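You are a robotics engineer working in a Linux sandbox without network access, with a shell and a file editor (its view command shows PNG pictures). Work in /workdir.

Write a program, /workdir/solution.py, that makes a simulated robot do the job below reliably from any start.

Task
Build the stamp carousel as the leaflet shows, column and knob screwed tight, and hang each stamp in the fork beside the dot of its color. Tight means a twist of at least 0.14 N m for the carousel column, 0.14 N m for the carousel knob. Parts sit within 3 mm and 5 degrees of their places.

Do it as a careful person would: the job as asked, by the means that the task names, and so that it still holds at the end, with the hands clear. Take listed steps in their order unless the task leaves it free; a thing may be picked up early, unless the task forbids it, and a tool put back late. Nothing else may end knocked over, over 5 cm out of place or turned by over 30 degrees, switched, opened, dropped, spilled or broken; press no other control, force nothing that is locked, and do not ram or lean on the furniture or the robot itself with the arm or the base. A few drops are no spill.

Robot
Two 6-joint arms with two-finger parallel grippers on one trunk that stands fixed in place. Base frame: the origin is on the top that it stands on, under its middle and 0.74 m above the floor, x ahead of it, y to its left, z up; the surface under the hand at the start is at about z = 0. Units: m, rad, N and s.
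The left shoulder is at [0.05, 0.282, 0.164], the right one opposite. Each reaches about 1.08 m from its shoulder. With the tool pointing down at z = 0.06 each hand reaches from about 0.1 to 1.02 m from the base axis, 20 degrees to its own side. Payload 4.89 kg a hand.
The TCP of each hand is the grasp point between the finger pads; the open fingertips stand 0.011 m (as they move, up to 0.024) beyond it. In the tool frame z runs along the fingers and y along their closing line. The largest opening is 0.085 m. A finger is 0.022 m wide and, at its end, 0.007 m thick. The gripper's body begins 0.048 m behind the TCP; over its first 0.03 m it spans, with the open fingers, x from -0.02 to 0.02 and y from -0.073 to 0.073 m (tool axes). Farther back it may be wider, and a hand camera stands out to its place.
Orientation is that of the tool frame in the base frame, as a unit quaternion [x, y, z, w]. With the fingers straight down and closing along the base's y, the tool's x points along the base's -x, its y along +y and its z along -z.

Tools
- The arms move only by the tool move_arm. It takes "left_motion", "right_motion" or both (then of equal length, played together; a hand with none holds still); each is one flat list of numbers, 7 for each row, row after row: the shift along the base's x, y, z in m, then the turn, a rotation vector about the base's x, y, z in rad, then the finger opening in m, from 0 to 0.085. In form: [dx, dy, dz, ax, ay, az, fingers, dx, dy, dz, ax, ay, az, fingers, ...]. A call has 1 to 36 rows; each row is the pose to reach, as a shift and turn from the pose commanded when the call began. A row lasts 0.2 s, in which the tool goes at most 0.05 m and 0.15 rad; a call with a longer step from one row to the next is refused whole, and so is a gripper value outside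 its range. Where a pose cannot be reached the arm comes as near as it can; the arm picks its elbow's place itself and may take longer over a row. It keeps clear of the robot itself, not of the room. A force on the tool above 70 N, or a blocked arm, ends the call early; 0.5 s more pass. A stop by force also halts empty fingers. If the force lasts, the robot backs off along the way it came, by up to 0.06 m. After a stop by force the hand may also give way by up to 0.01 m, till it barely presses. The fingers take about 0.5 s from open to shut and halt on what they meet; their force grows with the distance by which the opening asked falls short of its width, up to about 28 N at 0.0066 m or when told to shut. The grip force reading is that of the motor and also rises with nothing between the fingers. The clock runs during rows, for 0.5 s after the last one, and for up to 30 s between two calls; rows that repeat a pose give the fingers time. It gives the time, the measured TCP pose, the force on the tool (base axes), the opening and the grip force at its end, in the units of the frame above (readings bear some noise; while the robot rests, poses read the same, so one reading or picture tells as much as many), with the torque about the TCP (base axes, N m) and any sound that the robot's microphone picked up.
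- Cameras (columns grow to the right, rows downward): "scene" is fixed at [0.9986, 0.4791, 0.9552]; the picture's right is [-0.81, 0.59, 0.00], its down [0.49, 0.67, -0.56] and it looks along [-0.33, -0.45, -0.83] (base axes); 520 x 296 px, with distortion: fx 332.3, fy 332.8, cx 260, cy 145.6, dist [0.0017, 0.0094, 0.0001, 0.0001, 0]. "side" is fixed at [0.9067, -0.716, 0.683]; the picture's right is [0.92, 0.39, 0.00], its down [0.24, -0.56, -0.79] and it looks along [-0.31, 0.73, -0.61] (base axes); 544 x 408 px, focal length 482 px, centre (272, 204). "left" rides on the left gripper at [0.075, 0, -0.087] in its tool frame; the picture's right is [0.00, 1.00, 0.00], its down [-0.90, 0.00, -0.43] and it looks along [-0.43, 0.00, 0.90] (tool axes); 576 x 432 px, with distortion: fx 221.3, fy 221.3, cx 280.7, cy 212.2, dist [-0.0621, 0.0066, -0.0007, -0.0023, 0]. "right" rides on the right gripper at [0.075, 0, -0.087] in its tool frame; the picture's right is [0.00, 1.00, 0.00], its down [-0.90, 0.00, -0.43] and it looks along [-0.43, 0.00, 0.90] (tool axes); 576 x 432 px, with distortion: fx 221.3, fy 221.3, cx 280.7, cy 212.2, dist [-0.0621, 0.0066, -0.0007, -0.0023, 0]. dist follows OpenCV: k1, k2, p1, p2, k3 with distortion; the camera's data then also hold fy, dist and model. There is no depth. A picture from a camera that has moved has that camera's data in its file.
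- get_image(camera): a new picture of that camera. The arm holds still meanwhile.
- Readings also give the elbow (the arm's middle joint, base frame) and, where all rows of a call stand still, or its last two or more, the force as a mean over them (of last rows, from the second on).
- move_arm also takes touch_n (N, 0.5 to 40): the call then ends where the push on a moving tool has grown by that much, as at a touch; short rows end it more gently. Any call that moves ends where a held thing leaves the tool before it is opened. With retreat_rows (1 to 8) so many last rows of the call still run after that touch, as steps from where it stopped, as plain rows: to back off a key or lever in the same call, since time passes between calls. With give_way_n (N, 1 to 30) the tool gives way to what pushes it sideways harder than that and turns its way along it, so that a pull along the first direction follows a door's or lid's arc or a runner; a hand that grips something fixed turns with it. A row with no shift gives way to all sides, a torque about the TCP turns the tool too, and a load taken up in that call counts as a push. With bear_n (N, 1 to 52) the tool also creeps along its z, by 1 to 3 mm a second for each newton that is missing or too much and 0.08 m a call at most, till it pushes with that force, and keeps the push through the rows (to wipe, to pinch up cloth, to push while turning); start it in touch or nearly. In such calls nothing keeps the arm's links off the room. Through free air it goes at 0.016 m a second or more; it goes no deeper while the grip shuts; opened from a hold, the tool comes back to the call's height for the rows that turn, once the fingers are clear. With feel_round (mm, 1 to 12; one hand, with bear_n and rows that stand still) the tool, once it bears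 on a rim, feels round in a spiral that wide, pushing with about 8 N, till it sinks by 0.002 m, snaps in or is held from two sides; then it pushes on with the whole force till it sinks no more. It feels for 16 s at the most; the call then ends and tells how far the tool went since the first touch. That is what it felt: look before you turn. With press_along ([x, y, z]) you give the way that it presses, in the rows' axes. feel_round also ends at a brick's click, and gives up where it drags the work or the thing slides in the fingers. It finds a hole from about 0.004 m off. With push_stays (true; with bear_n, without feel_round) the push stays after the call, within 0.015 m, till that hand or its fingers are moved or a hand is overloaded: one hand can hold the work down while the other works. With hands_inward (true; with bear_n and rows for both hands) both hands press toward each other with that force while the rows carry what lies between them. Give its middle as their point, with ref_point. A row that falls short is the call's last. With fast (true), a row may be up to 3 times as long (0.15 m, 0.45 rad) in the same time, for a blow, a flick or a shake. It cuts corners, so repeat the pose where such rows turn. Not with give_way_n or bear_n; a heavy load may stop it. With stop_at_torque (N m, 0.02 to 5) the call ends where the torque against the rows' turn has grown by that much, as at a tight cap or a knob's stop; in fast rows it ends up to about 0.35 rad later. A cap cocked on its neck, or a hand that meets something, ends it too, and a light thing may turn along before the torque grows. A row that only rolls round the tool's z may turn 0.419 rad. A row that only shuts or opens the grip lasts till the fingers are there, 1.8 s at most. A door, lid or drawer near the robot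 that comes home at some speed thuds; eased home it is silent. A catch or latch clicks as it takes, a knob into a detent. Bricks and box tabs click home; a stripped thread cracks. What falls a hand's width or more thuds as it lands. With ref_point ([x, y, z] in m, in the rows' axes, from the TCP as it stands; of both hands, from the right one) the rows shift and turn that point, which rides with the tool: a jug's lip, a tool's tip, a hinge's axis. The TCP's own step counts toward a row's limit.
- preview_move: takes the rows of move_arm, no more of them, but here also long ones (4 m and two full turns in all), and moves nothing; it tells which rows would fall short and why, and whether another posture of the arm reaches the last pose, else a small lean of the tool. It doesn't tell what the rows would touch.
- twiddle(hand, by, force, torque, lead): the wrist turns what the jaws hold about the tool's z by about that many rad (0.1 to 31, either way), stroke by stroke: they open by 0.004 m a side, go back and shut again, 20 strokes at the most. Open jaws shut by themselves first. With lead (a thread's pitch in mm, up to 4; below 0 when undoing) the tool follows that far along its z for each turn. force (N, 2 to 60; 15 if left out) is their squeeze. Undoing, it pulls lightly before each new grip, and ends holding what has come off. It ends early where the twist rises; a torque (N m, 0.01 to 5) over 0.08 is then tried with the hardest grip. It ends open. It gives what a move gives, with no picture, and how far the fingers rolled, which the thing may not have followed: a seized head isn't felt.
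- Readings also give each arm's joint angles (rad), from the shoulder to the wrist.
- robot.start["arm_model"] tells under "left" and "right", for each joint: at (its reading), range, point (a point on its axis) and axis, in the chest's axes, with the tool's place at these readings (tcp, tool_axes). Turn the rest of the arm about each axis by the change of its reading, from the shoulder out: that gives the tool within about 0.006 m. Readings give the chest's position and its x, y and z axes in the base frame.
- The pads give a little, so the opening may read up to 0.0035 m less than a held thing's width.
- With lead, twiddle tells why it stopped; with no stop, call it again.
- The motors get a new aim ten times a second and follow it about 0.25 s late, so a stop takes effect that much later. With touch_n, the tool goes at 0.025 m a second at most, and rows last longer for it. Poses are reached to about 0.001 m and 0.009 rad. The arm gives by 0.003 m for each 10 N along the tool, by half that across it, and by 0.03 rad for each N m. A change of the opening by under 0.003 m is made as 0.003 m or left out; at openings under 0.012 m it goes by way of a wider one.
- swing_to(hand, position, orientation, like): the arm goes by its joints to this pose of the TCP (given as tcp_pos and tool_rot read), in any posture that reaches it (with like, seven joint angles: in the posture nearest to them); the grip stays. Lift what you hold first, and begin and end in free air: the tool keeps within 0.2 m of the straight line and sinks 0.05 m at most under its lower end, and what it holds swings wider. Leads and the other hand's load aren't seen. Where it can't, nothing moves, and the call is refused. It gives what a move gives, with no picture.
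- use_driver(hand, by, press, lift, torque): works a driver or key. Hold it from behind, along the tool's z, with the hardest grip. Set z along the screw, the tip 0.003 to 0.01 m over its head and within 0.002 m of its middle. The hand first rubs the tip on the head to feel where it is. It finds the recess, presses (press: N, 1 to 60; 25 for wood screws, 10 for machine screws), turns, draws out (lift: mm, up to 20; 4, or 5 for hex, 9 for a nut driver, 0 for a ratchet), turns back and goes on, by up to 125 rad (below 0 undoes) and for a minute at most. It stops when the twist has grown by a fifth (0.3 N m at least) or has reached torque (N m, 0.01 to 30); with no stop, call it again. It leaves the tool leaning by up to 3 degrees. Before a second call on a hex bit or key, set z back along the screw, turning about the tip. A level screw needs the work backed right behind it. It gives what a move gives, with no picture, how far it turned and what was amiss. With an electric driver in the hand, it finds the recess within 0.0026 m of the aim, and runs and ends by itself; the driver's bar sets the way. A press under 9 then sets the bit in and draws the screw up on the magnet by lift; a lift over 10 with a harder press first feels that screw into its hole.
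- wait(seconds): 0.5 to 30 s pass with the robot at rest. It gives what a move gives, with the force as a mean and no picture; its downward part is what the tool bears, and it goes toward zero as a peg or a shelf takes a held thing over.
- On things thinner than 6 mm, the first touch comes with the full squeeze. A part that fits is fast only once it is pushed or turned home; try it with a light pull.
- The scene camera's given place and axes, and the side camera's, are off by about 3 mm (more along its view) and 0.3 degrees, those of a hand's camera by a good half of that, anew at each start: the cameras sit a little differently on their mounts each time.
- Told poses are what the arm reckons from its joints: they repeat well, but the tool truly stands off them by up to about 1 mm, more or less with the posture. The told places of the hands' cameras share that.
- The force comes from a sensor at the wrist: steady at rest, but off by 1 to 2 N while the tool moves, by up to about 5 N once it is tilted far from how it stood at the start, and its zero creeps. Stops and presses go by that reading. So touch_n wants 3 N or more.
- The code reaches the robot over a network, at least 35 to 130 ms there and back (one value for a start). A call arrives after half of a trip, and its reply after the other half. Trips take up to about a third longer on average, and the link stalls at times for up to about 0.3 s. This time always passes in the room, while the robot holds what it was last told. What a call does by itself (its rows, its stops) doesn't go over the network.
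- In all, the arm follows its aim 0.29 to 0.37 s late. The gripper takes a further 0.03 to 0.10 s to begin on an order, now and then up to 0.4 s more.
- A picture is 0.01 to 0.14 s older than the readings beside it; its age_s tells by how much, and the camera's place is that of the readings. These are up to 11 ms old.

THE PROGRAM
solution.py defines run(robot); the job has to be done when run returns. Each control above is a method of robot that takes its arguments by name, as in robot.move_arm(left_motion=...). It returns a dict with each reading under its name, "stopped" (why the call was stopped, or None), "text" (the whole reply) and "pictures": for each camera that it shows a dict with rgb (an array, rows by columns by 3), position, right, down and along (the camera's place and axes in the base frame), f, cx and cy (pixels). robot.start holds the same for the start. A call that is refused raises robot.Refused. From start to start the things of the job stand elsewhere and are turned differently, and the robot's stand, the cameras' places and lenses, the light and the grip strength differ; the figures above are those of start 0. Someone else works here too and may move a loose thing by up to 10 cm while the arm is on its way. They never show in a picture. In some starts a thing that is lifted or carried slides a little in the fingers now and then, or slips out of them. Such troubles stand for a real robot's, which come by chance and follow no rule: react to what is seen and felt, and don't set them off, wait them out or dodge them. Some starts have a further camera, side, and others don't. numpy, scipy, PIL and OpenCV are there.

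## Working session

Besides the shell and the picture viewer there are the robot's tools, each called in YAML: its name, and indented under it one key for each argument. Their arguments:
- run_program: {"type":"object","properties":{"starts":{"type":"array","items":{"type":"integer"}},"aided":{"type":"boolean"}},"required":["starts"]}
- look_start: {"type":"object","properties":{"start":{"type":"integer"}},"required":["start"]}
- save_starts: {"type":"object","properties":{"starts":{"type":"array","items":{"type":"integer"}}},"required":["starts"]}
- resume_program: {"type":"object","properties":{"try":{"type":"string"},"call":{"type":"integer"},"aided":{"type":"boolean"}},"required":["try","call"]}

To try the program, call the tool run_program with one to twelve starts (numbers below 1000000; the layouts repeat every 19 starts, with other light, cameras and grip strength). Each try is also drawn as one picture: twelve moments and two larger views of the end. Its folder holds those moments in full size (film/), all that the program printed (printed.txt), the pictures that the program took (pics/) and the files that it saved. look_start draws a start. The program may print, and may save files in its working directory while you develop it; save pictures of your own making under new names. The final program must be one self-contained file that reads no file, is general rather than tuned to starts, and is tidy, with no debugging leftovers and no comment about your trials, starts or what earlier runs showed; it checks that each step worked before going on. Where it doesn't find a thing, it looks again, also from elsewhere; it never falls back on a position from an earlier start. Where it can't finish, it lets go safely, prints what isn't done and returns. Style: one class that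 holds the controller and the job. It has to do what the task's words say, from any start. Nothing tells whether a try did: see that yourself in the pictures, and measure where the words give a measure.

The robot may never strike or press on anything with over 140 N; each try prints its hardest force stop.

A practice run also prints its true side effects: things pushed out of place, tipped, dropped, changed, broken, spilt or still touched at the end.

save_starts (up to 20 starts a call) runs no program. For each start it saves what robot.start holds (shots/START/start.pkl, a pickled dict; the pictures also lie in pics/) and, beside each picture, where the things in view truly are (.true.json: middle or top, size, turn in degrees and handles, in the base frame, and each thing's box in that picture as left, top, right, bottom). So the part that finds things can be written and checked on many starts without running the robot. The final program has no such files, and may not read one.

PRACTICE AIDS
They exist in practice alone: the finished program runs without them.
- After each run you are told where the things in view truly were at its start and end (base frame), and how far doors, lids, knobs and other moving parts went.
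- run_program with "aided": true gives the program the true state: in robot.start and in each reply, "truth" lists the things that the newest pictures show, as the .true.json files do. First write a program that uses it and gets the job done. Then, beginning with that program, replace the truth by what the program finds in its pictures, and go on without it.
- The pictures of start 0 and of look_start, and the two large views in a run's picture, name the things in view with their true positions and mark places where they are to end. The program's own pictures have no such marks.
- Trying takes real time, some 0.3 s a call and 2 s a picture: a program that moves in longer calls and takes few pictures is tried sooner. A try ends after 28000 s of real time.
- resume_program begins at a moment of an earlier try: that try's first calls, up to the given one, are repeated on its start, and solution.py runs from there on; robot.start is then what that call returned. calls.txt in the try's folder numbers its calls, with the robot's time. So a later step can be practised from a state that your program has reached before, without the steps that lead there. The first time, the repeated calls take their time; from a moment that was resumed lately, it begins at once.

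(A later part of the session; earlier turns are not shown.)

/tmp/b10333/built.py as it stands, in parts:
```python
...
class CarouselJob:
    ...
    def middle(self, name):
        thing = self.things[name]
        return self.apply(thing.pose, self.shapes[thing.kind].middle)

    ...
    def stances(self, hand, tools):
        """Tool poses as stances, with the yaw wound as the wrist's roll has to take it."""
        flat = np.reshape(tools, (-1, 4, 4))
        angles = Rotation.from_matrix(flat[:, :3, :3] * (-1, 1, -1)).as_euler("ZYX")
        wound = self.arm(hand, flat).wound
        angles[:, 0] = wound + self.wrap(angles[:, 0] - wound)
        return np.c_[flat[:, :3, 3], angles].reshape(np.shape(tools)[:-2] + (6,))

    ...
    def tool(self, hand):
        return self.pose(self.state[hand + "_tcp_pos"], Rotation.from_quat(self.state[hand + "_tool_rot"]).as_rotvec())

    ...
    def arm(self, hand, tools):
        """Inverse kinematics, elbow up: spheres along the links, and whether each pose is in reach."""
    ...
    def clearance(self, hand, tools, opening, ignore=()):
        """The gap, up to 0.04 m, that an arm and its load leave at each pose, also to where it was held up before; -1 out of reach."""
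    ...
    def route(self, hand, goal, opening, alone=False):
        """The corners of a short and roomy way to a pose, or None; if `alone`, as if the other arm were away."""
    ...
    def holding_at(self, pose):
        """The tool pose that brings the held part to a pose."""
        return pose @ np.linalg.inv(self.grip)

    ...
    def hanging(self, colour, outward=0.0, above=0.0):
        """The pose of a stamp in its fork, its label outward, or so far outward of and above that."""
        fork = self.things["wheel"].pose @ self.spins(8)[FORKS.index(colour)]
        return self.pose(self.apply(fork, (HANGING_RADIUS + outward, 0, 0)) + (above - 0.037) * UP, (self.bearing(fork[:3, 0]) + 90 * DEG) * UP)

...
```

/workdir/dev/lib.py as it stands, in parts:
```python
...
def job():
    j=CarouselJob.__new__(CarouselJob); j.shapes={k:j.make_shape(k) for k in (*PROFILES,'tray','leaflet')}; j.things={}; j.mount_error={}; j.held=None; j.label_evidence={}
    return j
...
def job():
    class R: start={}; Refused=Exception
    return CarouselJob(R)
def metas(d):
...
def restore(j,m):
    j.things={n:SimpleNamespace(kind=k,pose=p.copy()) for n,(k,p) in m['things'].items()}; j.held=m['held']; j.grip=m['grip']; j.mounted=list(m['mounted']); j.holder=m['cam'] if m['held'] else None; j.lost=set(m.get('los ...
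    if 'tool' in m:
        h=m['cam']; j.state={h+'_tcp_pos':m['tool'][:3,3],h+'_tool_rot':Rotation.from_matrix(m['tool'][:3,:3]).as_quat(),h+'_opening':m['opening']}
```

```bash
cd /workdir; cat src/25_recognition*; cat dev/hooks.py; cat dev/L.sh dev/fin.sh
```

```text
    # ------------------------------------------------------------------ recognising the things

    def rests(self, name, kind):
        """The ways in which a thing may rest, with its middle over the origin."""
        symmetry = {"foot": 1, "column": 1, "knob": 1, "wheel": 15, "stamp": 12, "tray": 60, "leaflet": 90}[kind]
        span = {"wheel": 45, "stamp": 180, "tray": 180}.get(kind, 360) * DEG
        rests = list(self.spins(symmetry, span))
        if name in self.mounted:
            return [self.pose(self.things[name].pose[2, 3] * UP) @ rest for rest in rests]
        lying = []
        if kind == "column":
            lying = [self.pose((-0.048, 0, 0.0145), (0, pitch * DEG, 0)) for pitch in (95, 89)]
        elif kind == "stamp" and name in self.lost:
            lying = [self.pose((0, 0.034, 0.0115), (89 * DEG, 0, 0)), self.pose((-0.034, 0, 0.022), (0, 102 * DEG, 0))]
        elif kind == "knob" and name in self.lost:
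            lying = [self.pose((-0.01, 0, 0.015), (0, 90 * DEG, 0))]
        rests += [spin @ rest for rest in lying for spin in self.spins(48)]
        return [self.pose((0, 0, 0.002 if kind in GRIPS else 0)) @ rest for rest in rests]

    def settle(self, name, kind, guess, views, reach=0.004):
        """Fits a thing that is at rest. It is taken to stand level on the ground unless the views say otherwise."""
        if name in self.mounted:
            return self.fit(name, kind, guess, views, LOOSE if kind == "stamp" and len(views) > 1 else ROCKING, reach)
        if kind in GRIPS and len(views) > 1:
            loose, score = self.fit(name, kind, guess, views, LOOSE, reach)
            if loose[2, 2] < np.cos(15 * DEG):
                return loose, score
            middle = self.apply(loose, self.shapes[kind].middle)
            guess = self.pose((*middle[:2], self.ground(middle)), self.bearing(loose[:3, 0]) * UP)
            level = self.fit(name, kind, guess, views, LEVEL, reach)
            return level if level[1] > score - 0.1 else (loose, score)
        return self.fit(name, kind, guess, views, LEVEL, reach)

    def overlaps(self, name, kind, pose):
        """Whether a thing at this pose would stick in the robot's stand, or in another thing that isn't its seat."""
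        hull = self.apply(pose, self.shapes[kind].hull)
        if self.distances("stand", np.eye(4), hull + 0.04 * UP).min() < -0.015:
            return True
        core = (hull + hull.mean(0)) / 2
        joined = ("foot", *self.mounted)
        return any(self.distances(thing.kind, thing.pose, core).min() < -0.002 for other, thing in self.things.items()
                   if other not in (name, *self.lost) and thing.kind != "tray"
                   and not (name in joined and other in joined and thing.kind != kind))

    def share_seen(self, name, kind, pose, view):
        points, _ = self.outline(kind, pose, view.camera[:3, 3])
        return self.in_sight(view, points, name).mean() if len(points) else 0.0

    def search(self, name, kind, views, centre, reach, count=10):
        """Rows of (score, pose), the best first, for where a thing may be within reach of a centre."""
        found = []
        for guess in self.candidates(name, kind, self.rests(name, kind), views, centre, reach, count):
            if kind in GRIPS and name not in self.mounted:
                guess[2, 3] += self.ground(guess[:3, 3]) - 0.002
            pose, score = self.settle(name, kind, guess, views, 0.004 if kind in GRIPS else 0.012)
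            score *= min(1.0, 2 * np.mean([self.share_seen(name, kind, pose, view) for view in views]))
            if score > GOOD_FIT[kind] and not self.overlaps(name, kind, pose):
                found.append((score, pose))
        return sorted(found, key=lambda row: -row[0])

    def shown(self, name, views):
        """The views that show most of a thing, from nearby."""
        thing = self.things[name]
        return [view for view in views if np.linalg.norm(self.middle(name) - view.camera[:3, 3]) < 0.42
                and self.share_seen(name, thing.kind, thing.pose, view) > 0.4]

    def track(self, name, views, reach=0.14, centre=None):
        """Corrects a thing's pose from new views, and seeks it within reach if it has gone. Tells whether it is there."""
        thing = self.things[name]
        pose, score = self.settle(name, thing.kind, thing.pose, views)
        score *= not self.overlaps(name, thing.kind, pose)
        if score < GOOD_FIT[thing.kind] + 0.1 or name in self.lost:
            found = self.search(name, thing.kind, views, self.middle(name) if centre is None else centre, reach)
            if found and found[0][0] > score + 0.05:
                score, pose = found[0]
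        if score < GOOD_FIT[thing.kind]:
            return False
        self.relocate(name, self.turn_to_dots(pose, views) if name == "wheel" else pose)
        return True

    def relocate(self, name, pose):
        """Gives a thing a new pose. What is mounted on the carousel goes along with its anchor."""
        before = self.things[name].pose
        if name == self.anchor():
            shift = self.pose((*(pose - before)[:2, 3], 0))
            for other in ("foot", *self.mounted):
                self.things[other].pose = (pose @ np.linalg.inv(before) if other in FORKS else shift) @ self.things[other].pose
        self.things[name].pose = pose

    def anchor(self):
        """The part by which the carousel is best seen."""
        return "wheel" if "wheel" in self.mounted else "foot"

    def track_others(self, name, views):
        """Follows the carousel, and the loose parts that have plainly left their places, as far as the views show them."""
        if name != self.anchor() and self.shown(self.anchor(), views):
            self.track(self.anchor(), views)
        for other, thing in self.things.items():
            if thing.kind in GRIPS and other not in (name, self.held, *self.mounted):
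                good = self.shown(other, views)
                if good and self.settle(other, thing.kind, thing.pose, good)[1] < 0.75 * GOOD_FIT[thing.kind]:
                    self.lost.add(other)
                    found = self.search(other, thing.kind, views, self.middle(other), 0.14)
                    if found and found[0][0] > GOOD_FIT[thing.kind] + 0.08:
                        thing.pose = found[0][1]

    def tint(self, name, views, points):
        """The middling colour at these points of a thing, as a brightness and two hues."""
        values = [self.sample(view.image, self.project(view, points)[0])[self.in_sight(view, points, name)] for view in views]
        values = np.vstack(values)
        return np.median(values, 0) if len(values) else np.full(3, np.nan)

    def handle_tint(self, name, views):
        handle = self.heading(np.arange(12) * 30 * DEG) * 0.007 + 0.056 * UP
        return self.tint(name, self.shown(name, views) or views, self.apply(self.things[name].pose, handle))

    @staticmethod
    def likeness(tints):
        """How well each of these tints goes with each of the leaflet's colours, whatever the cast and the glare."""
        wanted = np.log(np.array(list(COLOURS.values())) + 25) @ OPPONENTS
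        return np.nan_to_num(tints - np.nanmean(tints, 0)) @ (wanted - wanted.mean(0)).T

    def sort_stamps(self, views):
        """Names the stamps after the colours of their handles."""
        stamps = [self.things[name] for name in FORKS]
        tints = np.array([self.handle_tint(name, views) for name in FORKS])
        for stamp, colour in zip(*linear_sum_assignment(self.likeness(tints), maximize=True)):
            self.things[FORKS[colour]], self.tints[FORKS[colour]] = stamps[stamp], tints[stamp]

    def has_its_colour(self, name, views):
        """Whether the stamp that was seen is the named one. If it is another, the two change places."""
        tint = self.handle_tint(name, views)
        loose = [name, *(colour for colour in FORKS if colour not in self.mounted)]
        colour = min(loose, key=lambda colour: np.linalg.norm((tint - self.tints[colour]) * (0.35, 1, 1)) * (0.4 if colour == name else 1))
        if colour != name:
            self.things[name], self.things[colour] = self.things[colour], self.things[name]
            self.lost = self.lost - {colour} | {name}
        return colour == name

    def turn_to_dots(self, pose, views):
        """The same pose of the wheel, with its x towards the first of the leaflet's dots; in doubt, as it was."""
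        dot = self.heading(np.arange(8) * 45 * DEG) * 0.004 + (0.0388, 0, 0.0057)
        forks = pose @ self.spins(8)
        likeness = self.likeness(np.array([self.tint("wheel", views, self.apply(fork, dot)) for fork in forks]))
        as_before = forks[:, :3, 0] @ self.things["wheel"].pose[:3, 0] > np.cos(22.5 * DEG)
        return forks[np.argmax([np.trace(np.roll(likeness, -first, 0)) for first in range(8)] + 0.9 * as_before)]

    def turn_to_label(self, name, views):
        """Turns a stamp's pose so that its label is on the side of -y. Tells whether both long sides were seen."""
        stamp, sides = self.things[name], []
        for side in (-1, 1):
            points = self.apply(stamp.pose, [(x * MM, side * 0.0112, z * MM) for x in range(-15, 16, 3) for z in (8, 10, 12)])
            facing = [view for view in views if side * stamp.pose[:3, 1] @ self.unit(view.camera[:3, 3] - points[16]) > 0.2]
            sides.append(self.tint(name, facing, points)[1:] @ WOOD_HUE if facing else np.nan)
        top = self.apply(stamp.pose, [(x * MM, y * MM, 0.018) for x in (-18, -15, 15, 18) for y in (-7, 0, 7)])
        undecided = self.tint(name, views, top)[1:] @ WOOD_HUE + 0.09
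        if np.argmin(np.where(np.isnan(sides), undecided, sides)):
            stamp.pose = stamp.pose @ self.pose(turn=np.pi * UP)
        return not np.isnan(sides).any()


import pickle, time, copy, traceback, re
NAMES=dict(paid='red',copy='blue',draft='yellow',posted='green',entered='white',overdue='orange',filed='purple',void='black')
def tname(n):
    w=n.split()
    return w[1] if w[0]=='carousel' else (n if len(w)<2 or w[1]=='tray' else NAMES.get(w[0],n))
class Spy:
    def __init__(s,robot): s.r=robot; s.start=robot.start; s.Refused=robot.Refused; s.n=0; s.T={}; s.f=open('log.txt','a'); s.t=0; s.fresh={}; s.inhand=None; s.P=[]
    def log(s,*a): print(f'[{s.n} {s.t:.0f}]',*a,file=s.f,flush=True)
    def watch(s,r):
        j=s.j; now={tname(t['name']):t for t in r.get('truth') or []}
        for n,t in now.items():
            o=s.T.get(n)
            if n==j.held:
                if 'left_tcp_pos' not in r: continue
                h=j.holder; T=j.pose(r[h+'_tcp_pos'],Rotation.from_quat(r[h+'_tool_rot']).as_rotvec()); c=(t['centre']-T[:3,3])@T[:3,:3]*1000
                if s.inhand is None or s.inhand[0]!=n or np.linalg.norm(c-s.inhand[1])>2.5:
                    if s.inhand and s.inhand[0]==n: s.log('  SLID',n,s.inhand[1].round(1),'->',c.round(1),'tilt',t['tilt'],'open',r[h+'_opening'])
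                    s.inhand=(n,c)
            elif o and not (s.inhand and s.inhand[0]==n) and (np.linalg.norm(np.subtract(t['centre'],o['centre']))>(.012 if n in FORKS and n in j.mounted or n in SEATS and n in j.mounted else .004) or abs(t['tilt']-o['tilt'])>10):
                s.log('  MOVED',n,o['centre'],'->',t['centre'],'yaw',o['yaw'],t['yaw'],'tilt',t['tilt'])
        if s.inhand and s.inhand[0]!=j.held and s.inhand[0] in now: s.inhand=None
        s.T.update(now); s.fresh=now
    def __getattr__(s,k):
        def call(**kw):
            r=getattr(s.r,k)(**kw); s.n+=1; s.t=r.get('time',s.t)
            try: s.watch(r)
            except Exception as e: s.log('hook',repr(e))
            o={a:b for a,b in kw.items() if 'motion' not in a and a!='ref_point'}
            if k!='get_image' and (r.get('stopped') or set(o)-{'touch_n'} or 'sound' in r['text'].lower() or 'reach' in r['text'] or 'leant' in r['text'] or 'hear' in r['text']):
                h=kw.get('hand') or ('left' if 'left_motion' in kw else 'right')
                extra=' '.join(l for l in r['text'].split('\n') if not l.startswith(('left_','right_','time','chest','truth')))
                extra=re.sub('joints allow a turn.*','',extra)
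                s.log('   ',k,h[0],o,'z=%.4f'%r[h+'_tcp_pos'][2],'F',np.round(r[h+'_ft_force'],1),'Mz',r[h+'_moment'][2],'w',r[h+'_opening'],'|',re.sub(r'; the commanded.*|stopped in | \((left|right) hand\)','',str(r.get('stopped') or ''))[:70],extra[:330])
            return r
        return call
class Dev(CarouselJob):
    def __init__(s,robot):
        super().__init__(Spy(robot)); s.meta=[]; s.log=s.robot.log; s.robot.j=s
    def photograph(s,cam):
        v=super().photograph(cam)
        m=dict(cam=cam,call=s.robot.n,tag=[f.name for f in traceback.extract_stack() if f.name in vars(CarouselJob)][1:],truth=s.robot.fresh,held=s.held,grip=s.grip,mounted=list(s.mounted),lost=set(s.lost),tints=dict(s.tints),mount_error=dict(s.mount_error),
               things={n:(t.kind,t.pose.copy()) for n,t in s.things.items()},told=v.told,camera=v.camera,focal=v.focal,centre=v.centre,dist=v.dist)
        if cam in HANDS: m.update(tool=s.tool(cam),opening=s.opening(cam))
        with open('meta.pkl','ab') as f: pickle.dump(m,f)
        return v
    def err(s,n):
        if n not in s.things: return ''
        t=s.robot.fresh.get(n) or s.robot.T.get(n)
        if n in TRAYS: t=min([t for k,t in s.robot.T.items() if 'tray' in k] or [None],key=lambda t:t and np.linalg.norm(s.middle(n)-t['centre']))
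        if not t: return ''
        P=s.things[n].pose; d=(s.middle(n)-t['centre'])*1000; o=f'{n} d=({d[0]:.1f},{d[1]:.1f}'
        o+=f',z{(P[2,3]-t["foot_top_z"][0])*1000:.1f})' if t['tilt']<10 else f',{d[2]:.1f})'
        if s.things[n].kind in('stamp','wheel'): o+=f' yaw{s.wrap(s.bearing(P[:3,0])-t["yaw"]*DEG)/DEG:.1f}'
        return o+f' tilt{np.degrees(np.arccos(min(1,P[2,2]))):.1f}/{t["tilt"]}'+('' if n in s.robot.fresh else ' OLD')
    def fit(s,*a,**k):
        r=super().fit(*a,**k); s.scores=getattr(s,'scores',[])+[r[1]]; return r
    def settle(s,*a,**k):
        r=super().settle(*a,**k); s.ss=getattr(s,'ss',[])+[r[1]]; return r
    def track(s,n,v,*a):
        s.ss=[]; b=s.middle(n); r=super().track(n,v,*a); mv=np.linalg.norm(s.middle(n)-b)*1000
        if n=='wheel' and 'wheel' in s.robot.fresh and abs(s.wrap(s.bearing(s.things[n].pose[:3,0])-s.robot.fresh[n]['yaw']*DEG))>.2: s.log('  WRONG DOTS')
        if len(s.ss)>1 or mv>3 or not r or traceback.extract_stack()[-2].name!='track_others':
            s.log('  track',n,r,len(v),f'{s.ss[0]:.2f}',np.round(sorted(s.ss[1:])[::-1][:2],2) if s.ss[1:] else '',f'mv{mv:.1f}',s.err(n))
        return r
    def track_others(s,n,v):
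        b=set(s.lost); super().track_others(n,v)
        for o in s.lost-b: s.log('  LOST',o,s.err(o))
    def has_its_colour(s,n,v):
        t=s.handle_tint(n,v); d={c:np.linalg.norm((t-s.tints[c])*(.35,1,1)) for c in FORKS}; own=d.pop(n); r=super().has_its_colour(n,v)
        if not r or own>min(d.values()): s.log('  COLOUR',n,r,round(own,2),round(min(d.values()),2))
        return r
    def check_grip(s,v):
        s.scores=[]; g=s.grip; super().check_grip(v); D=s.grip@np.linalg.inv(g)
        s.log('  grip',np.round(s.scores[:1]+sorted(s.scores[1:])[-1:],2),((s.grip-g)[:3,3]*1000).round(1),(Rotation.from_matrix(D[:3,:3]).as_rotvec()/DEG).round(1),s.err(s.held))
    def register(s,names,*a):
        s.ss=[]; super().register(names,*a); s.log('  register',a[0],np.round(sorted(s.ss)[::-1][:len(names)+2],2))
    def calibrate(s,h,v):
        super().calibrate(h,v); e=s.mount_error[h]; s.log('  calib',h,len(v),(e[:3,3]*1000).round(1),(Rotation.from_matrix(e[:3,:3]).as_rotvec()/DEG).round(2),s.err('foot'))
    def take(s,n,p,*a):
        h,g=p.hand,p.grasp; s.log('take',h,n,(s.stances(h,g)[3:5]/DEG).round(),'w',p.width,'room',s.room(h,n,g[None],(),p.width)[0].round(4)); s.scores=[]; r=super().take(n,p,*a); s.log('  took',r,np.round(s.scores,2),s.opening(h)); return r
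    def stalls(s,h,*a):
        y=s.stances(h,s.tool(h))[3]; r=super().stalls(h,*a); s.log('  stalls',r,a[-1],f'turned {(y-s.stances(h,s.tool(h))[3])/DEG:.1f} open Mz',s.state[h+'_moment'][2],[(n,s.robot.T[n]['yaw']) for n in ('foot','column','knob') if n in s.robot.fresh]); return r
    def follow(s,h,g,o):
        n=len(s.snags[h]); r=super().follow(h,g,o)
        if len(s.snags[h])>n: s.log('  SNAG',h,s.stances(h,s.tool(h)).round(3),'goal',s.stances(h,g).round(3))
        return r
    def thread_holds(s):
        z=s.things[s.held].pose[2,3]; e=s.err(s.held); r=super().thread_holds(); s.log('  thread',r,f'z={z:.4f} -> {s.things[s.held].pose[2,3]:.4f}',e); return r
    def hangs_well(s,c,lee):
        r=super().hangs_well(c,lee); W=s.hanging(c); o=(s.middle(c)-s.apply(W,s.shapes['stamp'].middle))@W[:3,:3]*1000; tw=s.wrap(s.bearing(s.things[c].pose[:3,0])-s.bearing(W[:3,0]))/DEG
        x=''; t,w=s.robot.T.get(c),s.robot.T.get('wheel')
        if t and w:
            d=np.subtract(t['centre'],w['centre']); a=(w['yaw']+45*FORKS.index(c))*DEG
            x=f'TRUE out {d@s.heading(a)*1000-66:.1f} side {d@s.heading(a+90*DEG)*1000:.1f} z {t["centre"][2]} yaw {s.wrap(t["yaw"]*DEG-a-90*DEG)/DEG:.1f} tilt {t["tilt"]}'
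        s.log('  HANGS' if r else '  AMISS',c,f'out {-o[1]:.1f} side {o[0]:.1f} up {o[2]:.1f} yaw {tw:.1f} tilt {np.degrees(np.arccos(min(1,s.things[c].pose[2,2]))):.1f}',x); return r
    def persevere(s,step,*a):
        def logged(*a):
            s.log('STEP',step.__name__,*a)
            try: step(*a)
            except Exception as e: s.log('SETBACK',repr(e)); raise
        r=super().persevere(logged,*a)
        if step.__name__=='survey':
            s.log('  ','; '.join(s.err(n) for n in s.things)); pickle.dump({n:(t.kind,t.pose) for n,t in s.things.items()},open('things.pkl','wb'))
        return r
    def recover(s):
        s.log('recover')
        try: super().recover()
        except Exception as e: s.log('SETBACK in recover',repr(e)); raise
for _n in ('seek','put_down','make_room','shift_leaflet','screw_in','tighten','set_right'):
    def _w(_n=_n):
        def f(s,*a): s.log(_n,*[x for x in a if isinstance(x,str)]); return getattr(CarouselJob,_n)(s,*a)
        return f
    setattr(Dev,_n,_w())
def resumed(robot,d,call):
    j=Dev(robot); M=[]
    with open(f'/workdir/runs/{d}/meta.pkl','rb') as f:
        while True:
            try: M.append(pickle.load(f))
            except EOFError: break
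    m=[m for m in M if m['call']<=call][-1]
    j.things={n:SimpleNamespace(kind=k,pose=p.copy()) for n,(k,p) in m['things'].items()}; j.mounted=list(m['mounted']); j.mount_error=m['mount_error']
    j.tints=m['tints']; j.lost=set(m['lost']); j.leaflet_home=j.things['leaflet'].pose; j.fingers={h:j.opening(h) for h in HANDS}; j.robot.n=call
    if m['held']: j.held,j.grip,j.holder=m['held'],m['grip'],m['cam']; j.fingers[j.holder]=0; j.taken_from=j.things[j.held].pose
    return j
def run(robot):
    j=Dev(robot); t0=time.process_time()
    try: j.work()
    except Exception: j.log(traceback.format_exc()); print(traceback.format_exc()[-300:])
    j.log('END cpu',round(time.process_time()-t0))
#!/bin/bash
# L.sh run [pattern] [width]
grep -aE "${2:-.}" /workdir/runs/$1/log.txt | sed "s/move_arm //; s/'//g; s/  */ /g; s/Stopped at row/stop/; s/the push on the tool had grown.*//" | cut -c1-${3:-190}
#!/bin/bash
# fin.sh runprefix : last TRUE offsets of each stamp (out/side/yaw)
for d in /workdir/runs/$1*; do echo -n "$(basename $d): "; grep -a "HANGS\|AMISS" $d/log.txt | awk '{k=$4; for(i=1;i<=NF;i++) if($i=="TRUE") v[k]=$(i+2)"/"$(i+4)"/"int($(i+8))} END{for(k in v) printf "%s ", v[k]}'; echo " sb=$(grep -ac SETBACK $d/log.txt) $(tail -1 $d/log.txt)"; done
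```

```bash
cd /workdir; dev/L.sh 036_start146 . 200 | awk -F'[][ ]' '$2>=335 && $2<=400' | head -70; cat dev/lib.py | head -60
```

```text
[343 880] took True [0.68] 0.0239
[343 880] put_down
[348 888] grip [0.61 0.7 ] [ 0.7 -0.6 -0.2] [-0. -0.2 0. ] white d=(1.3,-0.3,z-0.2) yaw0.1 tilt0.2/0
[350 894] l {touch_n: 4} z=0.0748 F [-0.2 -0.2 -0.9] Mz -0.01 w 0.0239 | row 16: the force on the tool changed by as much as was asked left 
[358 909] track white True 2 0.70 mv0.9 white d=(2.0,0.0,z0.0) yaw0.7 tilt0.0/0
[358 909] take left white [-89. 0.] w 0.024 room 0.04
[364 921] took True [0.67] 0.0239
[366 925] SETBACK RuntimeError("the left hand doesnt get through")
[366 925] recover
[367 928] put_down
[369 930] grip [0.58 0.64] [0.5 0.5 0. ] [ 0.2 -0.1 0. ] white d=(2.0,0.3,z-0.2) yaw0.7 tilt0.2/1
[371 937] l {touch_n: 4} z=0.0736 F [ 0.2 -1.2 -1. ] Mz 0.01 w 0.0239 | row 16: the force on the tool changed by as much as was asked left 
[381 961] track wheel True 2 0.68 mv1.1 wheel d=(0.4,-0.6,z3.0) yaw-0.3 tilt1.7/2
[381 961] STEP hang white
[387 979] track white True 2 0.71 mv0.8 white d=(1.9,0.6,z0.0) yaw0.7 tilt0.0/0
[387 979] take left white [-89. 0.] w 0.024 room 0.04
[394 996] took True [0.69] 0.0239
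[395 999] SETBACK RuntimeError("the left hand doesnt get through")
[395 999] recover
[396 1002] put_down
[398 1004] grip [0.57 0.65] [-0.4 -0.1 -0. ] [-0. -0.2 -0. ] white d=(1.2,-0.8,z-0.2) yaw0.7 tilt0.1/1
[400 1010] l {touch_n: 4} z=0.0721 F [ 0.2 -0.7 -0.9] Mz 0.0 w 0.0239 | row 17: the force on the tool changed by as much as was asked left 
import glob,pickle,numpy as np,cv2,time,os
from types import SimpleNamespace
src=''.join(open(f).read() for f in sorted(glob.glob('/workdir/src/[0-8]*.py')))
os.makedirs(f'/tmp/b{os.getpid()}',exist_ok=True); open(f'/tmp/b{os.getpid()}/built.py','w').write(src)
import sys; sys.path.insert(0,f'/tmp/b{os.getpid()}')
from built import *
NAMES=dict(paid='red',copy='blue',draft='yellow',posted='green',entered='white',overdue='orange',filed='purple',void='black')
MOUNT=np.eye(4); MOUNT[:3,3]=[.075,0,-.087]; a=np.array([-.4234,0,.906]); MOUNT[:3,:3]=np.c_[[0,1,0],np.cross(a,[0,1,0]),a]
def job():
    j=CarouselJob.__new__(CarouselJob); j.shapes={k:j.make_shape(k) for k in (*PROFILES,'tray','leaflet')}; j.things={}; j.mount_error={}; j.held=None; j.label_evidence={}
    return j
def tname(n):
    w=n.split()
    return w[1] if w[0]=='carousel' else (n if w[1]=='tray' else NAMES[w[0]])
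def loadview(j,f,opening=.085):
    r=pickle.load(open(f,'rb')); c,p=list(r['pictures'].items())[0]
    if c in HANDS:
        v=j.make_view(p); tool=r['tool'] if 'tool' in r else v.told@np.linalg.inv(MOUNT)
        v=j.make_view(p,c,r.get('opening',opening),tool); v.tool=tool
    else: v=j.make_view(p)
    v.raw=p['rgb']; v.truth={tname(t['name']):t for t in r.get('truth',[])}; v.file=f
    return v
def draw(j,v,items,scale=2,crop=None,gain=1.3):
    im=(255*(v.raw[:,:,::-1]/255.)**(1/gain)).astype(np.uint8)
    im=cv2.resize(im,None,fx=scale,fy=scale,interpolation=cv2.INTER_CUBIC)
    cs,_=cv2.findContours(cv2.resize(v.free,None,fx=scale,fy=scale,interpolation=cv2.INTER_NEAREST),cv2.RETR_LIST,cv2.CHAIN_APPROX_SIMPLE); cv2.drawContours(im,cs,-1,(255,128,0),1)
    for name,kind,pose in items:
        P,T=j.outline(kind,pose,v.camera[:3,3])
        if not len(P): continue
        s=j.in_sight(v,P,name); uv=(j.project(v,P[s])[0]+.5)*scale-.5
        for u in uv: cv2.circle(im,(int(u[0]*16),int(u[1]*16)),12,(255,0,255) if kind!='stamp' else (255,255,0),-1,cv2.LINE_AA,4)
    if crop is not None:
        x0,y0,x1,y1=[int(c*scale) for c in crop]; im=cv2.copyMakeBorder(im,2000,2000,2000,2000,0)[y0+2000:y1+2000,x0+2000:x1+2000]
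    return im.copy()
def around(j,v,kind,pose,half):
    c=j.project(v,j.apply(pose,j.shapes[kind].middle)[None])[0][0].round(); return (c[0]-half,c[1]-half,c[0]+half,c[1]+half)
def sheet(ims,cols,out='/tmp/m.png'):
    H=max(i.shape[0] for i in ims);W=max(i.shape[1] for i in ims)
    ims=[cv2.copyMakeBorder(i,0,H-i.shape[0],0,W-i.shape[1],0) for i in ims]
    while len(ims)%cols: ims.append(ims[0]*0)
    cv2.imwrite(out,np.vstack([np.hstack(ims[i:i+cols]) for i in range(0,len(ims),cols)]))
from PIL import Image
def loadrun(j,d,tags=None,cam=None):
    meta=pickle.load(open(f'/workdir/runs/{d}/meta.pkl','rb'))
    files=[f for f in sorted(glob.glob(f'/workdir/runs/{d}/pics/*.png'),key=lambda f:int(os.path.basename(f).split('_')[0])) if not os.path.basename(f).startswith('000')]
    assert len(files)>=len(meta),(len(files),len(meta))
    V=[]; T={}
    for m,f in zip(meta,files):
        tr={tname(t['name']):t for t in m['truth'] or []}; T.update(tr)
        if tags and m['tag'] not in tags or cam and m['cam']!=cam: continue
        p=dict(m['picture'],rgb=np.array(Image.open(f).convert('RGB')))
        v=j.make_view(p,m['cam'],m['opening'],m['tool']) if m['cam'] in HANDS else j.make_view(p)
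        v.raw=p['rgb']; v.truth=tr; v.tag=m['tag']; v.meta=m; v.file=f; v.known=dict(T); V.append(v)
    return V,T
import json
def layout(s):
    T={}
    for f in glob.glob(f'/workdir/shots/{s}/pics/*.true.json'):
        for t in json.load(open(f))['things']: T[tname(t['name'])]=t
    return T
```

```bash
cd /workdir; sed -n 60,200p dev/lib.py; cat dev/t52.py; dev/L.sh 036_start146 . 200 | awk -F'[][ ]' '$2>=400 && $2<=480' | head -50
```

```text
    return T
def tpose(j,t): return j.pose((*t['centre'][:2],t['foot_top_z'][0]),t['yaw']*DEG*UP)
def calib(j,V,T,verbose=False):
    for h in HANDS:
        F=[v for v in V if v.hand==h and v.tag=='foot']
        if len(F)<4: continue
        keep=j.things; j.things={'foot':SimpleNamespace(kind='foot',pose=tpose(j,T['foot']))}
        j.calibrate(h,F); e=j.mount_error[h]
        for v in V:
            if v.hand==h: v.camera=v.told@e
        j.foot=getattr(j,'foot',{}); j.foot[h]=j.things['foot'].pose
        if verbose: print(h,len(F),'cam',(e[:3,3]*1000).round(2),(Rotation.from_matrix(e[:3,:3]).as_rotvec()/DEG).round(2),'foot err',((j.things['foot'].pose[:2,3]-T['foot']['centre'][:2])*1000).round(2))
        j.things=keep
def drawmatch(j,v,name,kind,pose,half=60,size=450,reach=2):
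    sc=size/2/half; crop=around(j,v,kind,pose,half); im=draw(j,v,[],sc,crop)
    m=j.match_edges(v,name,kind,pose,reach)
    if m is None: return im
    uv=j.project(v,m.points)[0]; q=j.project(v,m.points+m.slopes*(m.offsets/(m.slopes**2).sum(1))[:,None])[0]
    for a,b,c in zip(uv,q,m.clarity):
        a=((a-crop[:2]+.5)*sc*16).astype(int); b=((b-crop[:2]+.5)*sc*16).astype(int)
        cv2.circle(im,tuple(a),14,(255,0,255),-1,cv2.LINE_AA,4)
        if c>0: cv2.line(im,tuple(a),tuple(b),(0,int(255*min(1,c*1.5)),int(255*(1-c))),1,cv2.LINE_AA,4)
    return im

def job():
    class R: start={}; Refused=Exception
    return CarouselJob(R)
def metas(d):
    M=[]
    with open(f'/workdir/runs/{d}/meta.pkl','rb') as f:
        while True:
            try: M.append(pickle.load(f))
            except EOFError: break
    files=[f for f in sorted(glob.glob(f'/workdir/runs/{d}/pics/*.png'),key=lambda f:int(os.path.basename(f).split('_')[0])) if not os.path.basename(f).startswith('000')]
    T={}
    for m,f in zip(M,files):
        m['file']=f; T.update(m['truth']); m['known']=dict(T)
    return M
def view(j,m):
    t=m['told']; rgb=np.array(Image.open(m['file']).convert('RGB'))
    p=dict(rgb=rgb,position=t[:3,3],right=t[:3,0],down=t[:3,1],along=t[:3,2],f=m['focal'][0],fy=m['focal'][1],cx=m['centre'][0],cy=m['centre'][1],dist=m['dist'])
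    v=j.make_view(p,m['cam'],m['opening'],m['tool']) if m['cam'] in HANDS else j.make_view(p)
    v.camera=m['camera']; v.raw=rgb; v.meta=m; v.truth=m['truth']
    return v
def restore(j,m):
    j.things={n:SimpleNamespace(kind=k,pose=p.copy()) for n,(k,p) in m['things'].items()}; j.held=m['held']; j.grip=m['grip']; j.mounted=list(m['mounted']); j.holder=m['cam'] if m['held'] else None; j.lost=set(m.get('lost',())); j.tints=m.get('tints',{})
    if 'tool' in m:
        h=m['cam']; j.state={h+'_tcp_pos':m['tool'][:3,3],h+'_tool_rot':Rotation.from_matrix(m['tool'][:3,:3]).as_quat(),h+'_opening':m['opening']}
from mock import *
K=pickle.load(open('known_all.pkl','rb')); L=11
b=Bot(pickle.load(open(f'/workdir/shots/{L}/start.pkl','rb'))); j=Mock(b); b.j=j; j.log=[]; j.things=K[L]
j.things['knob'].pose=j.pose((.5,-.25,0.004))@j.pose(turn=-1.5*UP)@j.pose((-.01,0,.015),(0,90*DEG,0)); j.things['wheel'].pose=j.on_axis(.09)
for hs in ((0.002,),(0.010,),(0.012,)):
  GRIPS['knob']=(0.03,hs)
  G,_=j.grasps('knob',(45,38,52,60),j.holds('knob')[0]); spots=j.free_spots('knob',.015)
  for g in G:
    pl=spots@np.linalg.inv(j.things['knob'].pose)@g; r=j.room('right','knob',pl)
    print(hs,(j.stances('right',g)[3:5]/DEG).round(),j.room('right','knob',g[None]).round(4),r.max().round(4),(j.stances('right',pl[r.argmax()])[4]/DEG).round(),(j.apply(pl[r.argmax()],[(x,0,j.fingertip(.03)) for x in (-.011,.011)])[:,2]-spots[r.argmax()][2,3]).round(4))
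[400 1010] l {touch_n: 4} z=0.0721 F [ 0.2 -0.7 -0.9] Mz 0.0 w 0.0239 | row 17: the force on the tool changed by as much as was asked left 
[410 1034] track wheel True 2 0.71 mv1.1 wheel d=(0.6,-0.8,z3.0) yaw-0.4 tilt1.7/2
[410 1034] STEP hang white
[416 1053] track white True 2 0.71 mv1.0 white d=(1.7,0.3,z0.0) yaw0.7 tilt0.0/0
[416 1053] take left white [-89. 0.] w 0.024 room 0.04
[423 1070] took True [0.7] 0.0239
[424 1073] SETBACK RuntimeError("the left hand doesnt get through")
[424 1073] GAVE UP white
[424 1073] STEP hang purple
[431 1092] track purple True 2 0.79 mv0.9 purple d=(2.0,-0.2,z-0.0) yaw-0.3 tilt0.0/0
[431 1092] take left purple [122. -30.] w 0.024 room 0.0152
[435 1101] l {touch_n: 5} z=0.0967 F [ 0.8 -0.9 -1.5] Mz 0.02 w 0.0239 | row 7: the force on the tool changed by as much as was asked left 
[435 1101] SETBACK RuntimeError(the fingers met something on their way to the purple stamp)
[435 1101] recover
[436 1104] put_down
[440 1110] grip [0.69 0.77] [ 0.1 -0.6 -0. ] [-0.1 -0.1 -0. ] white d=(1.1,0.4,z-1.1) yaw1.0 tilt0.2/0
[442 1117] l {touch_n: 4} z=0.0712 F [ 0.8 -0.9 -0.3] Mz -0.01 w 0.0239 | row 16: the force on the tool changed by as much as was asked left 
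[452 1140] track wheel True 2 0.71 mv1.1 wheel d=(0.4,-0.7,z3.1) yaw-0.4 tilt1.8/2
[452 1140] STEP hang purple
[458 1158] track purple True 2 0.80 mv2.6 purple d=(2.8,0.3,z1.3) yaw0.3 tilt3.7/4
[458 1158] take left purple [-88. 30.] w 0.024 room 0.0178
[465 1172] took True [0.71] 0.0239
[465 1172] put_down
[469 1179] grip [0.75 0.89] [0.7 1.6 0.5] [-0. -0. -0.] purple d=(1.9,1.1,z-0.2) yaw1.0 tilt0.1/1
[471 1185] l {touch_n: 4} z=0.0755 F [ 0.4 -0.4 -0.1] Mz 0.0 w 0.0239 | row 14: the force on the tool changed by as much as was asked left 
[479 1201] track wheel True 2 0.77 mv3.1 wheel d=(2.6,1.4,z3.1) yaw0.1 tilt1.9/2
[479 1201] track purple True 2 0.77 mv1.5 purple d=(2.0,0.6,z-0.0) yaw-0.2 tilt0.0/0
[479 1201] take left purple [45. 0.] w 0.024 room 0.0394
```

```bash
cd /workdir/dev; cat > t53.py <<'E'
from lib import *
j=job(); M=metas('036_start146')
for m in M:
    if 355<=m['call']<=372: print(m['call'],m['cam'],m['tag'][-3:],m['held'],(j.stances(m['cam'],m['tool'])).round(3))
m=[m for m in M if m['call']<=369][-1]
restore(j,m)
r=[x for x in M if x['cam']=='right' and x['call']<=366][-1]; print('right last',r['call'],r['tool'][:3,3])
print({n:j.middle(n).round(3).tolist() for n in j.things})
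print(j.mounted)
goal=j.holding_at(j.hanging('white',.038,.05)); print(j.stances('left',goal).round(3), j.clearance('left',goal[None],.024), j.stances('left',j.tool('left')).round(3))
j.state['right_tcp_pos']=np.array([.4,-.6,.4]); j.state['right_tool_rot']=[0,1,0,0]
print(j.route('left',goal,.024,True))
for h in (0,.01,.03,.05,.1,.15): 
    g=j.holding_at(j.hanging('white',.038,h)); print(h,j.clearance('left',g[None],.024), j.arm('left',g[None]).in_reach, j.stances('left',g).round(3))
g=j.holding_at(j.hanging('white')); print(j.clearance('left',g[None],.024), j.arm('left',g[None]).in_reach, j.stances('left',g).round(3))
E
python t53.py
```

```text
355 left ['look_round', 'view_of', 'photograph'] None [ 4.790e-01 -2.000e-01  1.650e-01  1.568e+00 -4.000e-03  1.000e-03]
358 left ['look_round', 'view_of', 'photograph'] None [ 0.478 -0.171  0.165 -1.568 -0.     0.   ]
361 left ['take', 'take', 'photograph'] None [ 0.479 -0.185  0.116 -1.559 -0.003 -0.   ]
369 left ['empty_hands', 'put_down', 'photograph'] white [ 4.800e-01 -1.860e-01  1.140e-01 -1.559e+00  7.000e-03  1.000e-03]
right last 328 [ 0.3391 -0.1465  0.1613]
{'leaflet': [0.19, -0.22, 0.133], 'first tray': [0.248, 0.179, 0.009], 'second tray': [0.59, -0.167, 0.009], 'foot': [0.373, -0.036, 0.015], 'wheel': [0.373, -0.036, 0.101], 'yellow': [0.31, -0.013, 0.087], 'green': [0.589, -0.043, 0.04], 'white': [0.479, -0.185, 0.079], 'orange': [0.369, 0.192, 0.04], 'purple': [0.132, 0.294, 0.035], 'black': [0.316, 0.244, 0.04], 'red': [0.397, 0.026, 0.088], 'blue': [0.705, -0.129, 0.04], 'knob': [0.066, 0.218, 0.01], 'column': [0.373, -0.036, 0.068]}
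['column', 'wheel', 'red', 'yellow']
[ 3.38e-01 -1.34e-01  1.74e-01 -1.92e+00  7.00e-03  1.00e-03] [0.01049673] [ 4.800e-01 -1.860e-01  1.140e-01 -1.559e+00  7.000e-03  1.000e-03]
[[[-0.01131991  0.99993498  0.00137435  0.4795    ]
  [ 0.99991098  0.01130991  0.00707982 -0.1857    ]
  [ 0.00706382  0.00145437 -0.99997399  0.1937    ]
  [ 0.          0.          0.          1.        ]]

 [[ 0.34247536  0.93951918  0.0037857   0.33774263]
  [ 0.93950026 -0.34249319  0.0061385  -0.13445385]
  [ 0.00706381  0.00145438 -0.99997399  0.21427458]
  [ 0.          0.          0.          1.        ]]

 [[ 0.34247536  0.93951918  0.0037857   0.33774263]
  [ 0.93950026 -0.34249319  0.0061385  -0.13445385]
  [ 0.00706381  0.00145438 -0.99997399  0.17427458]
  [ 0.          0.          0.          1.        ]]]
0 [0.007069] [ True] [ 3.38e-01 -1.34e-01  1.24e-01 -1.92e+00  7.00e-03  1.00e-03]
0.01 [0.00922805] [ True] [ 3.38e-01 -1.34e-01  1.34e-01 -1.92e+00  7.00e-03  1.00e-03]
0.03 [0.00596778] [ True] [ 3.38e-01 -1.34e-01  1.54e-01 -1.92e+00  7.00e-03  1.00e-03]
0.05 [0.01049673] [ True] [ 3.38e-01 -1.34e-01  1.74e-01 -1.92e+00  7.00e-03  1.00e-03]
0.1 [0.04] [ True] [ 3.38e-01 -1.34e-01  2.24e-01 -1.92e+00  7.00e-03  1.00e-03]
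0.15 [0.04] [ True] [ 3.38e-01 -1.34e-01  2.74e-01 -1.92e+00  7.00e-03  1.00e-03]
[-0.00127932] [ True] [ 3.51e-01 -9.90e-02  1.24e-01 -1.92e+00  7.00e-03  1.00e-03]
```

```bash
cd /workdir; sed -n '326,370p' runs/036_start146/calls.txt | cut -c1-220; ls runs/036_start146 | head
```

```text
326 836.0 s move_arm
327 837.7 s move_arm
328 837.7 s get_image
329 844.8 s move_arm
330 850.9 s move_arm
331 850.9 s get_image
332 856.2 s move_arm
333 857.9 s move_arm
334 857.9 s get_image
335 864.5 s move_arm
336 866.2 s move_arm
337 867.9 s move_arm
338 867.9 s get_image
339 871.2 s move_arm
340 872.7 s move_arm
341 874.4 s move_arm
342 875.9 s move_arm
343 879.5 s move_arm
344 882.2 s move_arm
345 884.1 s move_arm
346 886.4 s move_arm
347 888.0 s move_arm
348 888.1 s get_image
349 890.7 s move_arm
350 894.5 s move_arm
351 896.0 s move_arm
352 898.5 s move_arm
353 900.3 s move_arm
354 902.0 s move_arm
355 902.0 s get_image
356 907.2 s move_arm
357 908.9 s move_arm
358 908.9 s get_image
359 910.8 s move_arm
360 912.5 s move_arm
361 912.5 s get_image
362 915.8 s move_arm
363 917.3 s move_arm
364 921.0 s move_arm
365 923.8 s move_arm
366 925.2 s move_arm
367 928.4 s move_arm
368 930.1 s move_arm
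369 930.2 s get_image
370 932.8 s move_arm
calls.txt
film
film.png
log.txt
meta.pkl
pics
printed.txt
solution.py
```

```bash
cd /workdir/dev; cat mock.py | head -70
```

```text
from lib import *
import traceback
class Refused(Exception): pass
class Bot:
    Refused=Refused
    def __init__(s,st): s.start={k:v for k,v in st.items() if k!='pictures'}; s.s=dict(s.start,stopped=None,text=''); s.t=0; s.worst=(1,'')
    def move_arm(s,**k):
        j=s.j; h='left' if 'left_motion' in k else 'right'; rows=np.array(k[h+'_motion']).reshape(-1,7); assert len(rows)<=36
        d=np.diff(np.vstack([np.zeros(7),rows]),axis=0); assert np.linalg.norm(d[:,:3],axis=1).max()<.0501
        s.t+=len(rows)*.2+.6; T=j.tool(h); s.s=dict(s.s,stopped=None)
        if 'stop_at_torque' in k: s.s['stopped']='torque'; return s.s
        P=np.array([j.pose(T[:3,3]+r[:3],r[3:6])@j.pose(turn=Rotation.from_matrix(T[:3,:3]).as_rotvec()) for r in rows])
        if 'touch_n' in k and j.held:
            n=j.held; z=(P[-1]@j.grip); lo=j.apply(z,j.shapes[j.things[n].kind].points)[:,2].min(); fl=j.ground(z[:3,3])
            if n in SEATS and np.linalg.norm(z[:2,3]-j.things['foot'].pose[:2,3])<.003: fl=SEATS[n][1]; lo=z[2,3]
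            if lo<fl: P[-1,2,3]+=fl-lo; s.s['stopped']='touch'
        if 'touch_n' not in k and len(rows)>4:
            ig=[n for n in j.things if np.linalg.norm((j.middle(n)-P[0,:3,3])[:2])<.04 or np.linalg.norm((j.middle(n)-P[-1,:3,3])[:2])<.04]
            g=j.clearance(h,P,j.opening(h),ig).min()
            if g<s.worst[0]: s.worst=(round(float(g),3),h,traceback.extract_stack()[-5:][0].name,j.step)
        s.s[h+'_tcp_pos']=P[-1,:3,3]; s.s[h+'_tool_rot']=Rotation.from_matrix(P[-1,:3,:3]).as_quat()
        w=rows[-1,6]
        if w==0 and (j.held or P[-1,2,3]<.2):
            n=j.held or min((n for n in j.things if j.things[n].kind in GRIPS),key=lambda n:j.distances(j.things[n].kind,j.things[n].pose,j.apply(P[-1],[(0,0,.02)]))[0]); w=GRIPS[j.things[n].kind][0]
            if n in FORKS: w=j.w
            if n=='column' and n in j.mounted: w=.028
        s.s[h+'_opening']=w; return s.s
    def twiddle(s,**k): s.t+=80; return dict(s.s,text='too hard')
class Mock(CarouselJob):
    step=''
    def photograph(s,c): s.robot.t+=2; return 1
    def track(s,n,v,*a): return True
    def has_its_colour(s,n,v): return True
    def thread_holds(s): return True
    def track_others(s,n,v): pass
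    def fit(s,n,k,g,*a): return g,.9
    def check_grip(s,v): pass
    def turn_to_label(s,n,v): return True
    def take(s,n,p,*a):
        h,g=p.hand,p.grasp; s.w=p.width; s.step=n; t=s.stances(h,g)[4]/DEG; s.log.append(f'{n[:3]}:{h[0]}'+(f'{t:.0f}' if abs(t)>1 else '')+(f'[{r*1000:.0f}]' if (r:=s.room(h,n,g[None])[0])<.005 else '')); return super().take(n,p,*a)
    def view_of(s,h,p,a,d):
        v=super().view_of(h,p,a,d)
        if v is None: s.log.append(f'NOVIEW({h},{len(s.viewpoints(h,p,a,d))},{s.clearance(h,s.tool(h),.085):.3f})')
        return v
    def seek(s,n): raise RuntimeError('seek')
    def route(s,h,g,o,alone=False):
        r=super().route(h,g,o,alone)
        if r is None and os.environ.get('V'):
            a,b=s.stances(h,[s.tool(h),g]); print('noroute',h,s.step,a.round(2),b.round(2),s.clearance(h,np.array([s.tool(h),g]),o).round(3))
            for rise in (0,.15):
                c=np.array([a,a,b,b]); c[1:3,2]=max(a[2],b[2])+rise; w=s.tool_poses(np.vstack([s.steps(p,q,.04,.3) for p,q in zip(c,c[1:])]))
                print((s.clearance(h,w,o)*1000).astype(int),(s.clearance(h,w,o,('leaflet',))*1000).astype(int).min())
            print('other',s.stances('left',s.tool('left')).round(2),s.between_arms(h,np.array([s.tool(h),g]),s.tool('left')[None]))
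            for sh in (0,1):
              for inw in (0,.25,.45):
                c=(a,b)[sh]; hub=np.r_[c[:2]+inw*(s.shoulder(h)[:2]-c[:2]),.24,c[3],0,0]; w=s.tool_poses(s.steps(c,hub,.04,.3)); print(sh,inw,(s.clearance(h,w,o)*1000).astype(int),s.between_arms(h,w,s.tool('left')[None]).min().round(3))
            raise SystemExit
        return r
    def plan(s,n,hands,leans,goals,ignore=(),hold=None):
        r=super().plan(n,hands,leans,goals,ignore,hold)
        if os.environ.get('P')==n:
            G,_=s.grasps(n,leans,s.holds(n)[0]); inv=np.linalg.inv(s.things[n].pose)
            print(n,leans,s.middle(n).round(3),round(s.bearing(s.things[n].pose[:3,2])/DEG),r and (r.hand,r.goal[:2,3].round(2)),[(h,round(s.room(h,n,G).max(),3),round(s.room(h,n,G,('leaflet',)).max(),3),round(s.room(h,n,goals[:,None]@inv@G[::3],ignore).max(),3)) for h in hands])
            s.cnt=getattr(s,'cnt',0)+1
            if s.cnt>int(os.environ.get('N',5)): raise SystemExit
        return r
    def shift_leaflet(s,g):
        d,a=s.mismatch(g,s.leaflet_home); s.log.append(f'SHIFT({d*1000:.0f},{s.wrap(s.bearing(g[:3,0])-s.bearing(s.leaflet_home[:3,0]))/DEG:.0f})'); super().shift_leaflet(g)
    def stalls(s,*a): return True
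    def park(s,h,o):
```

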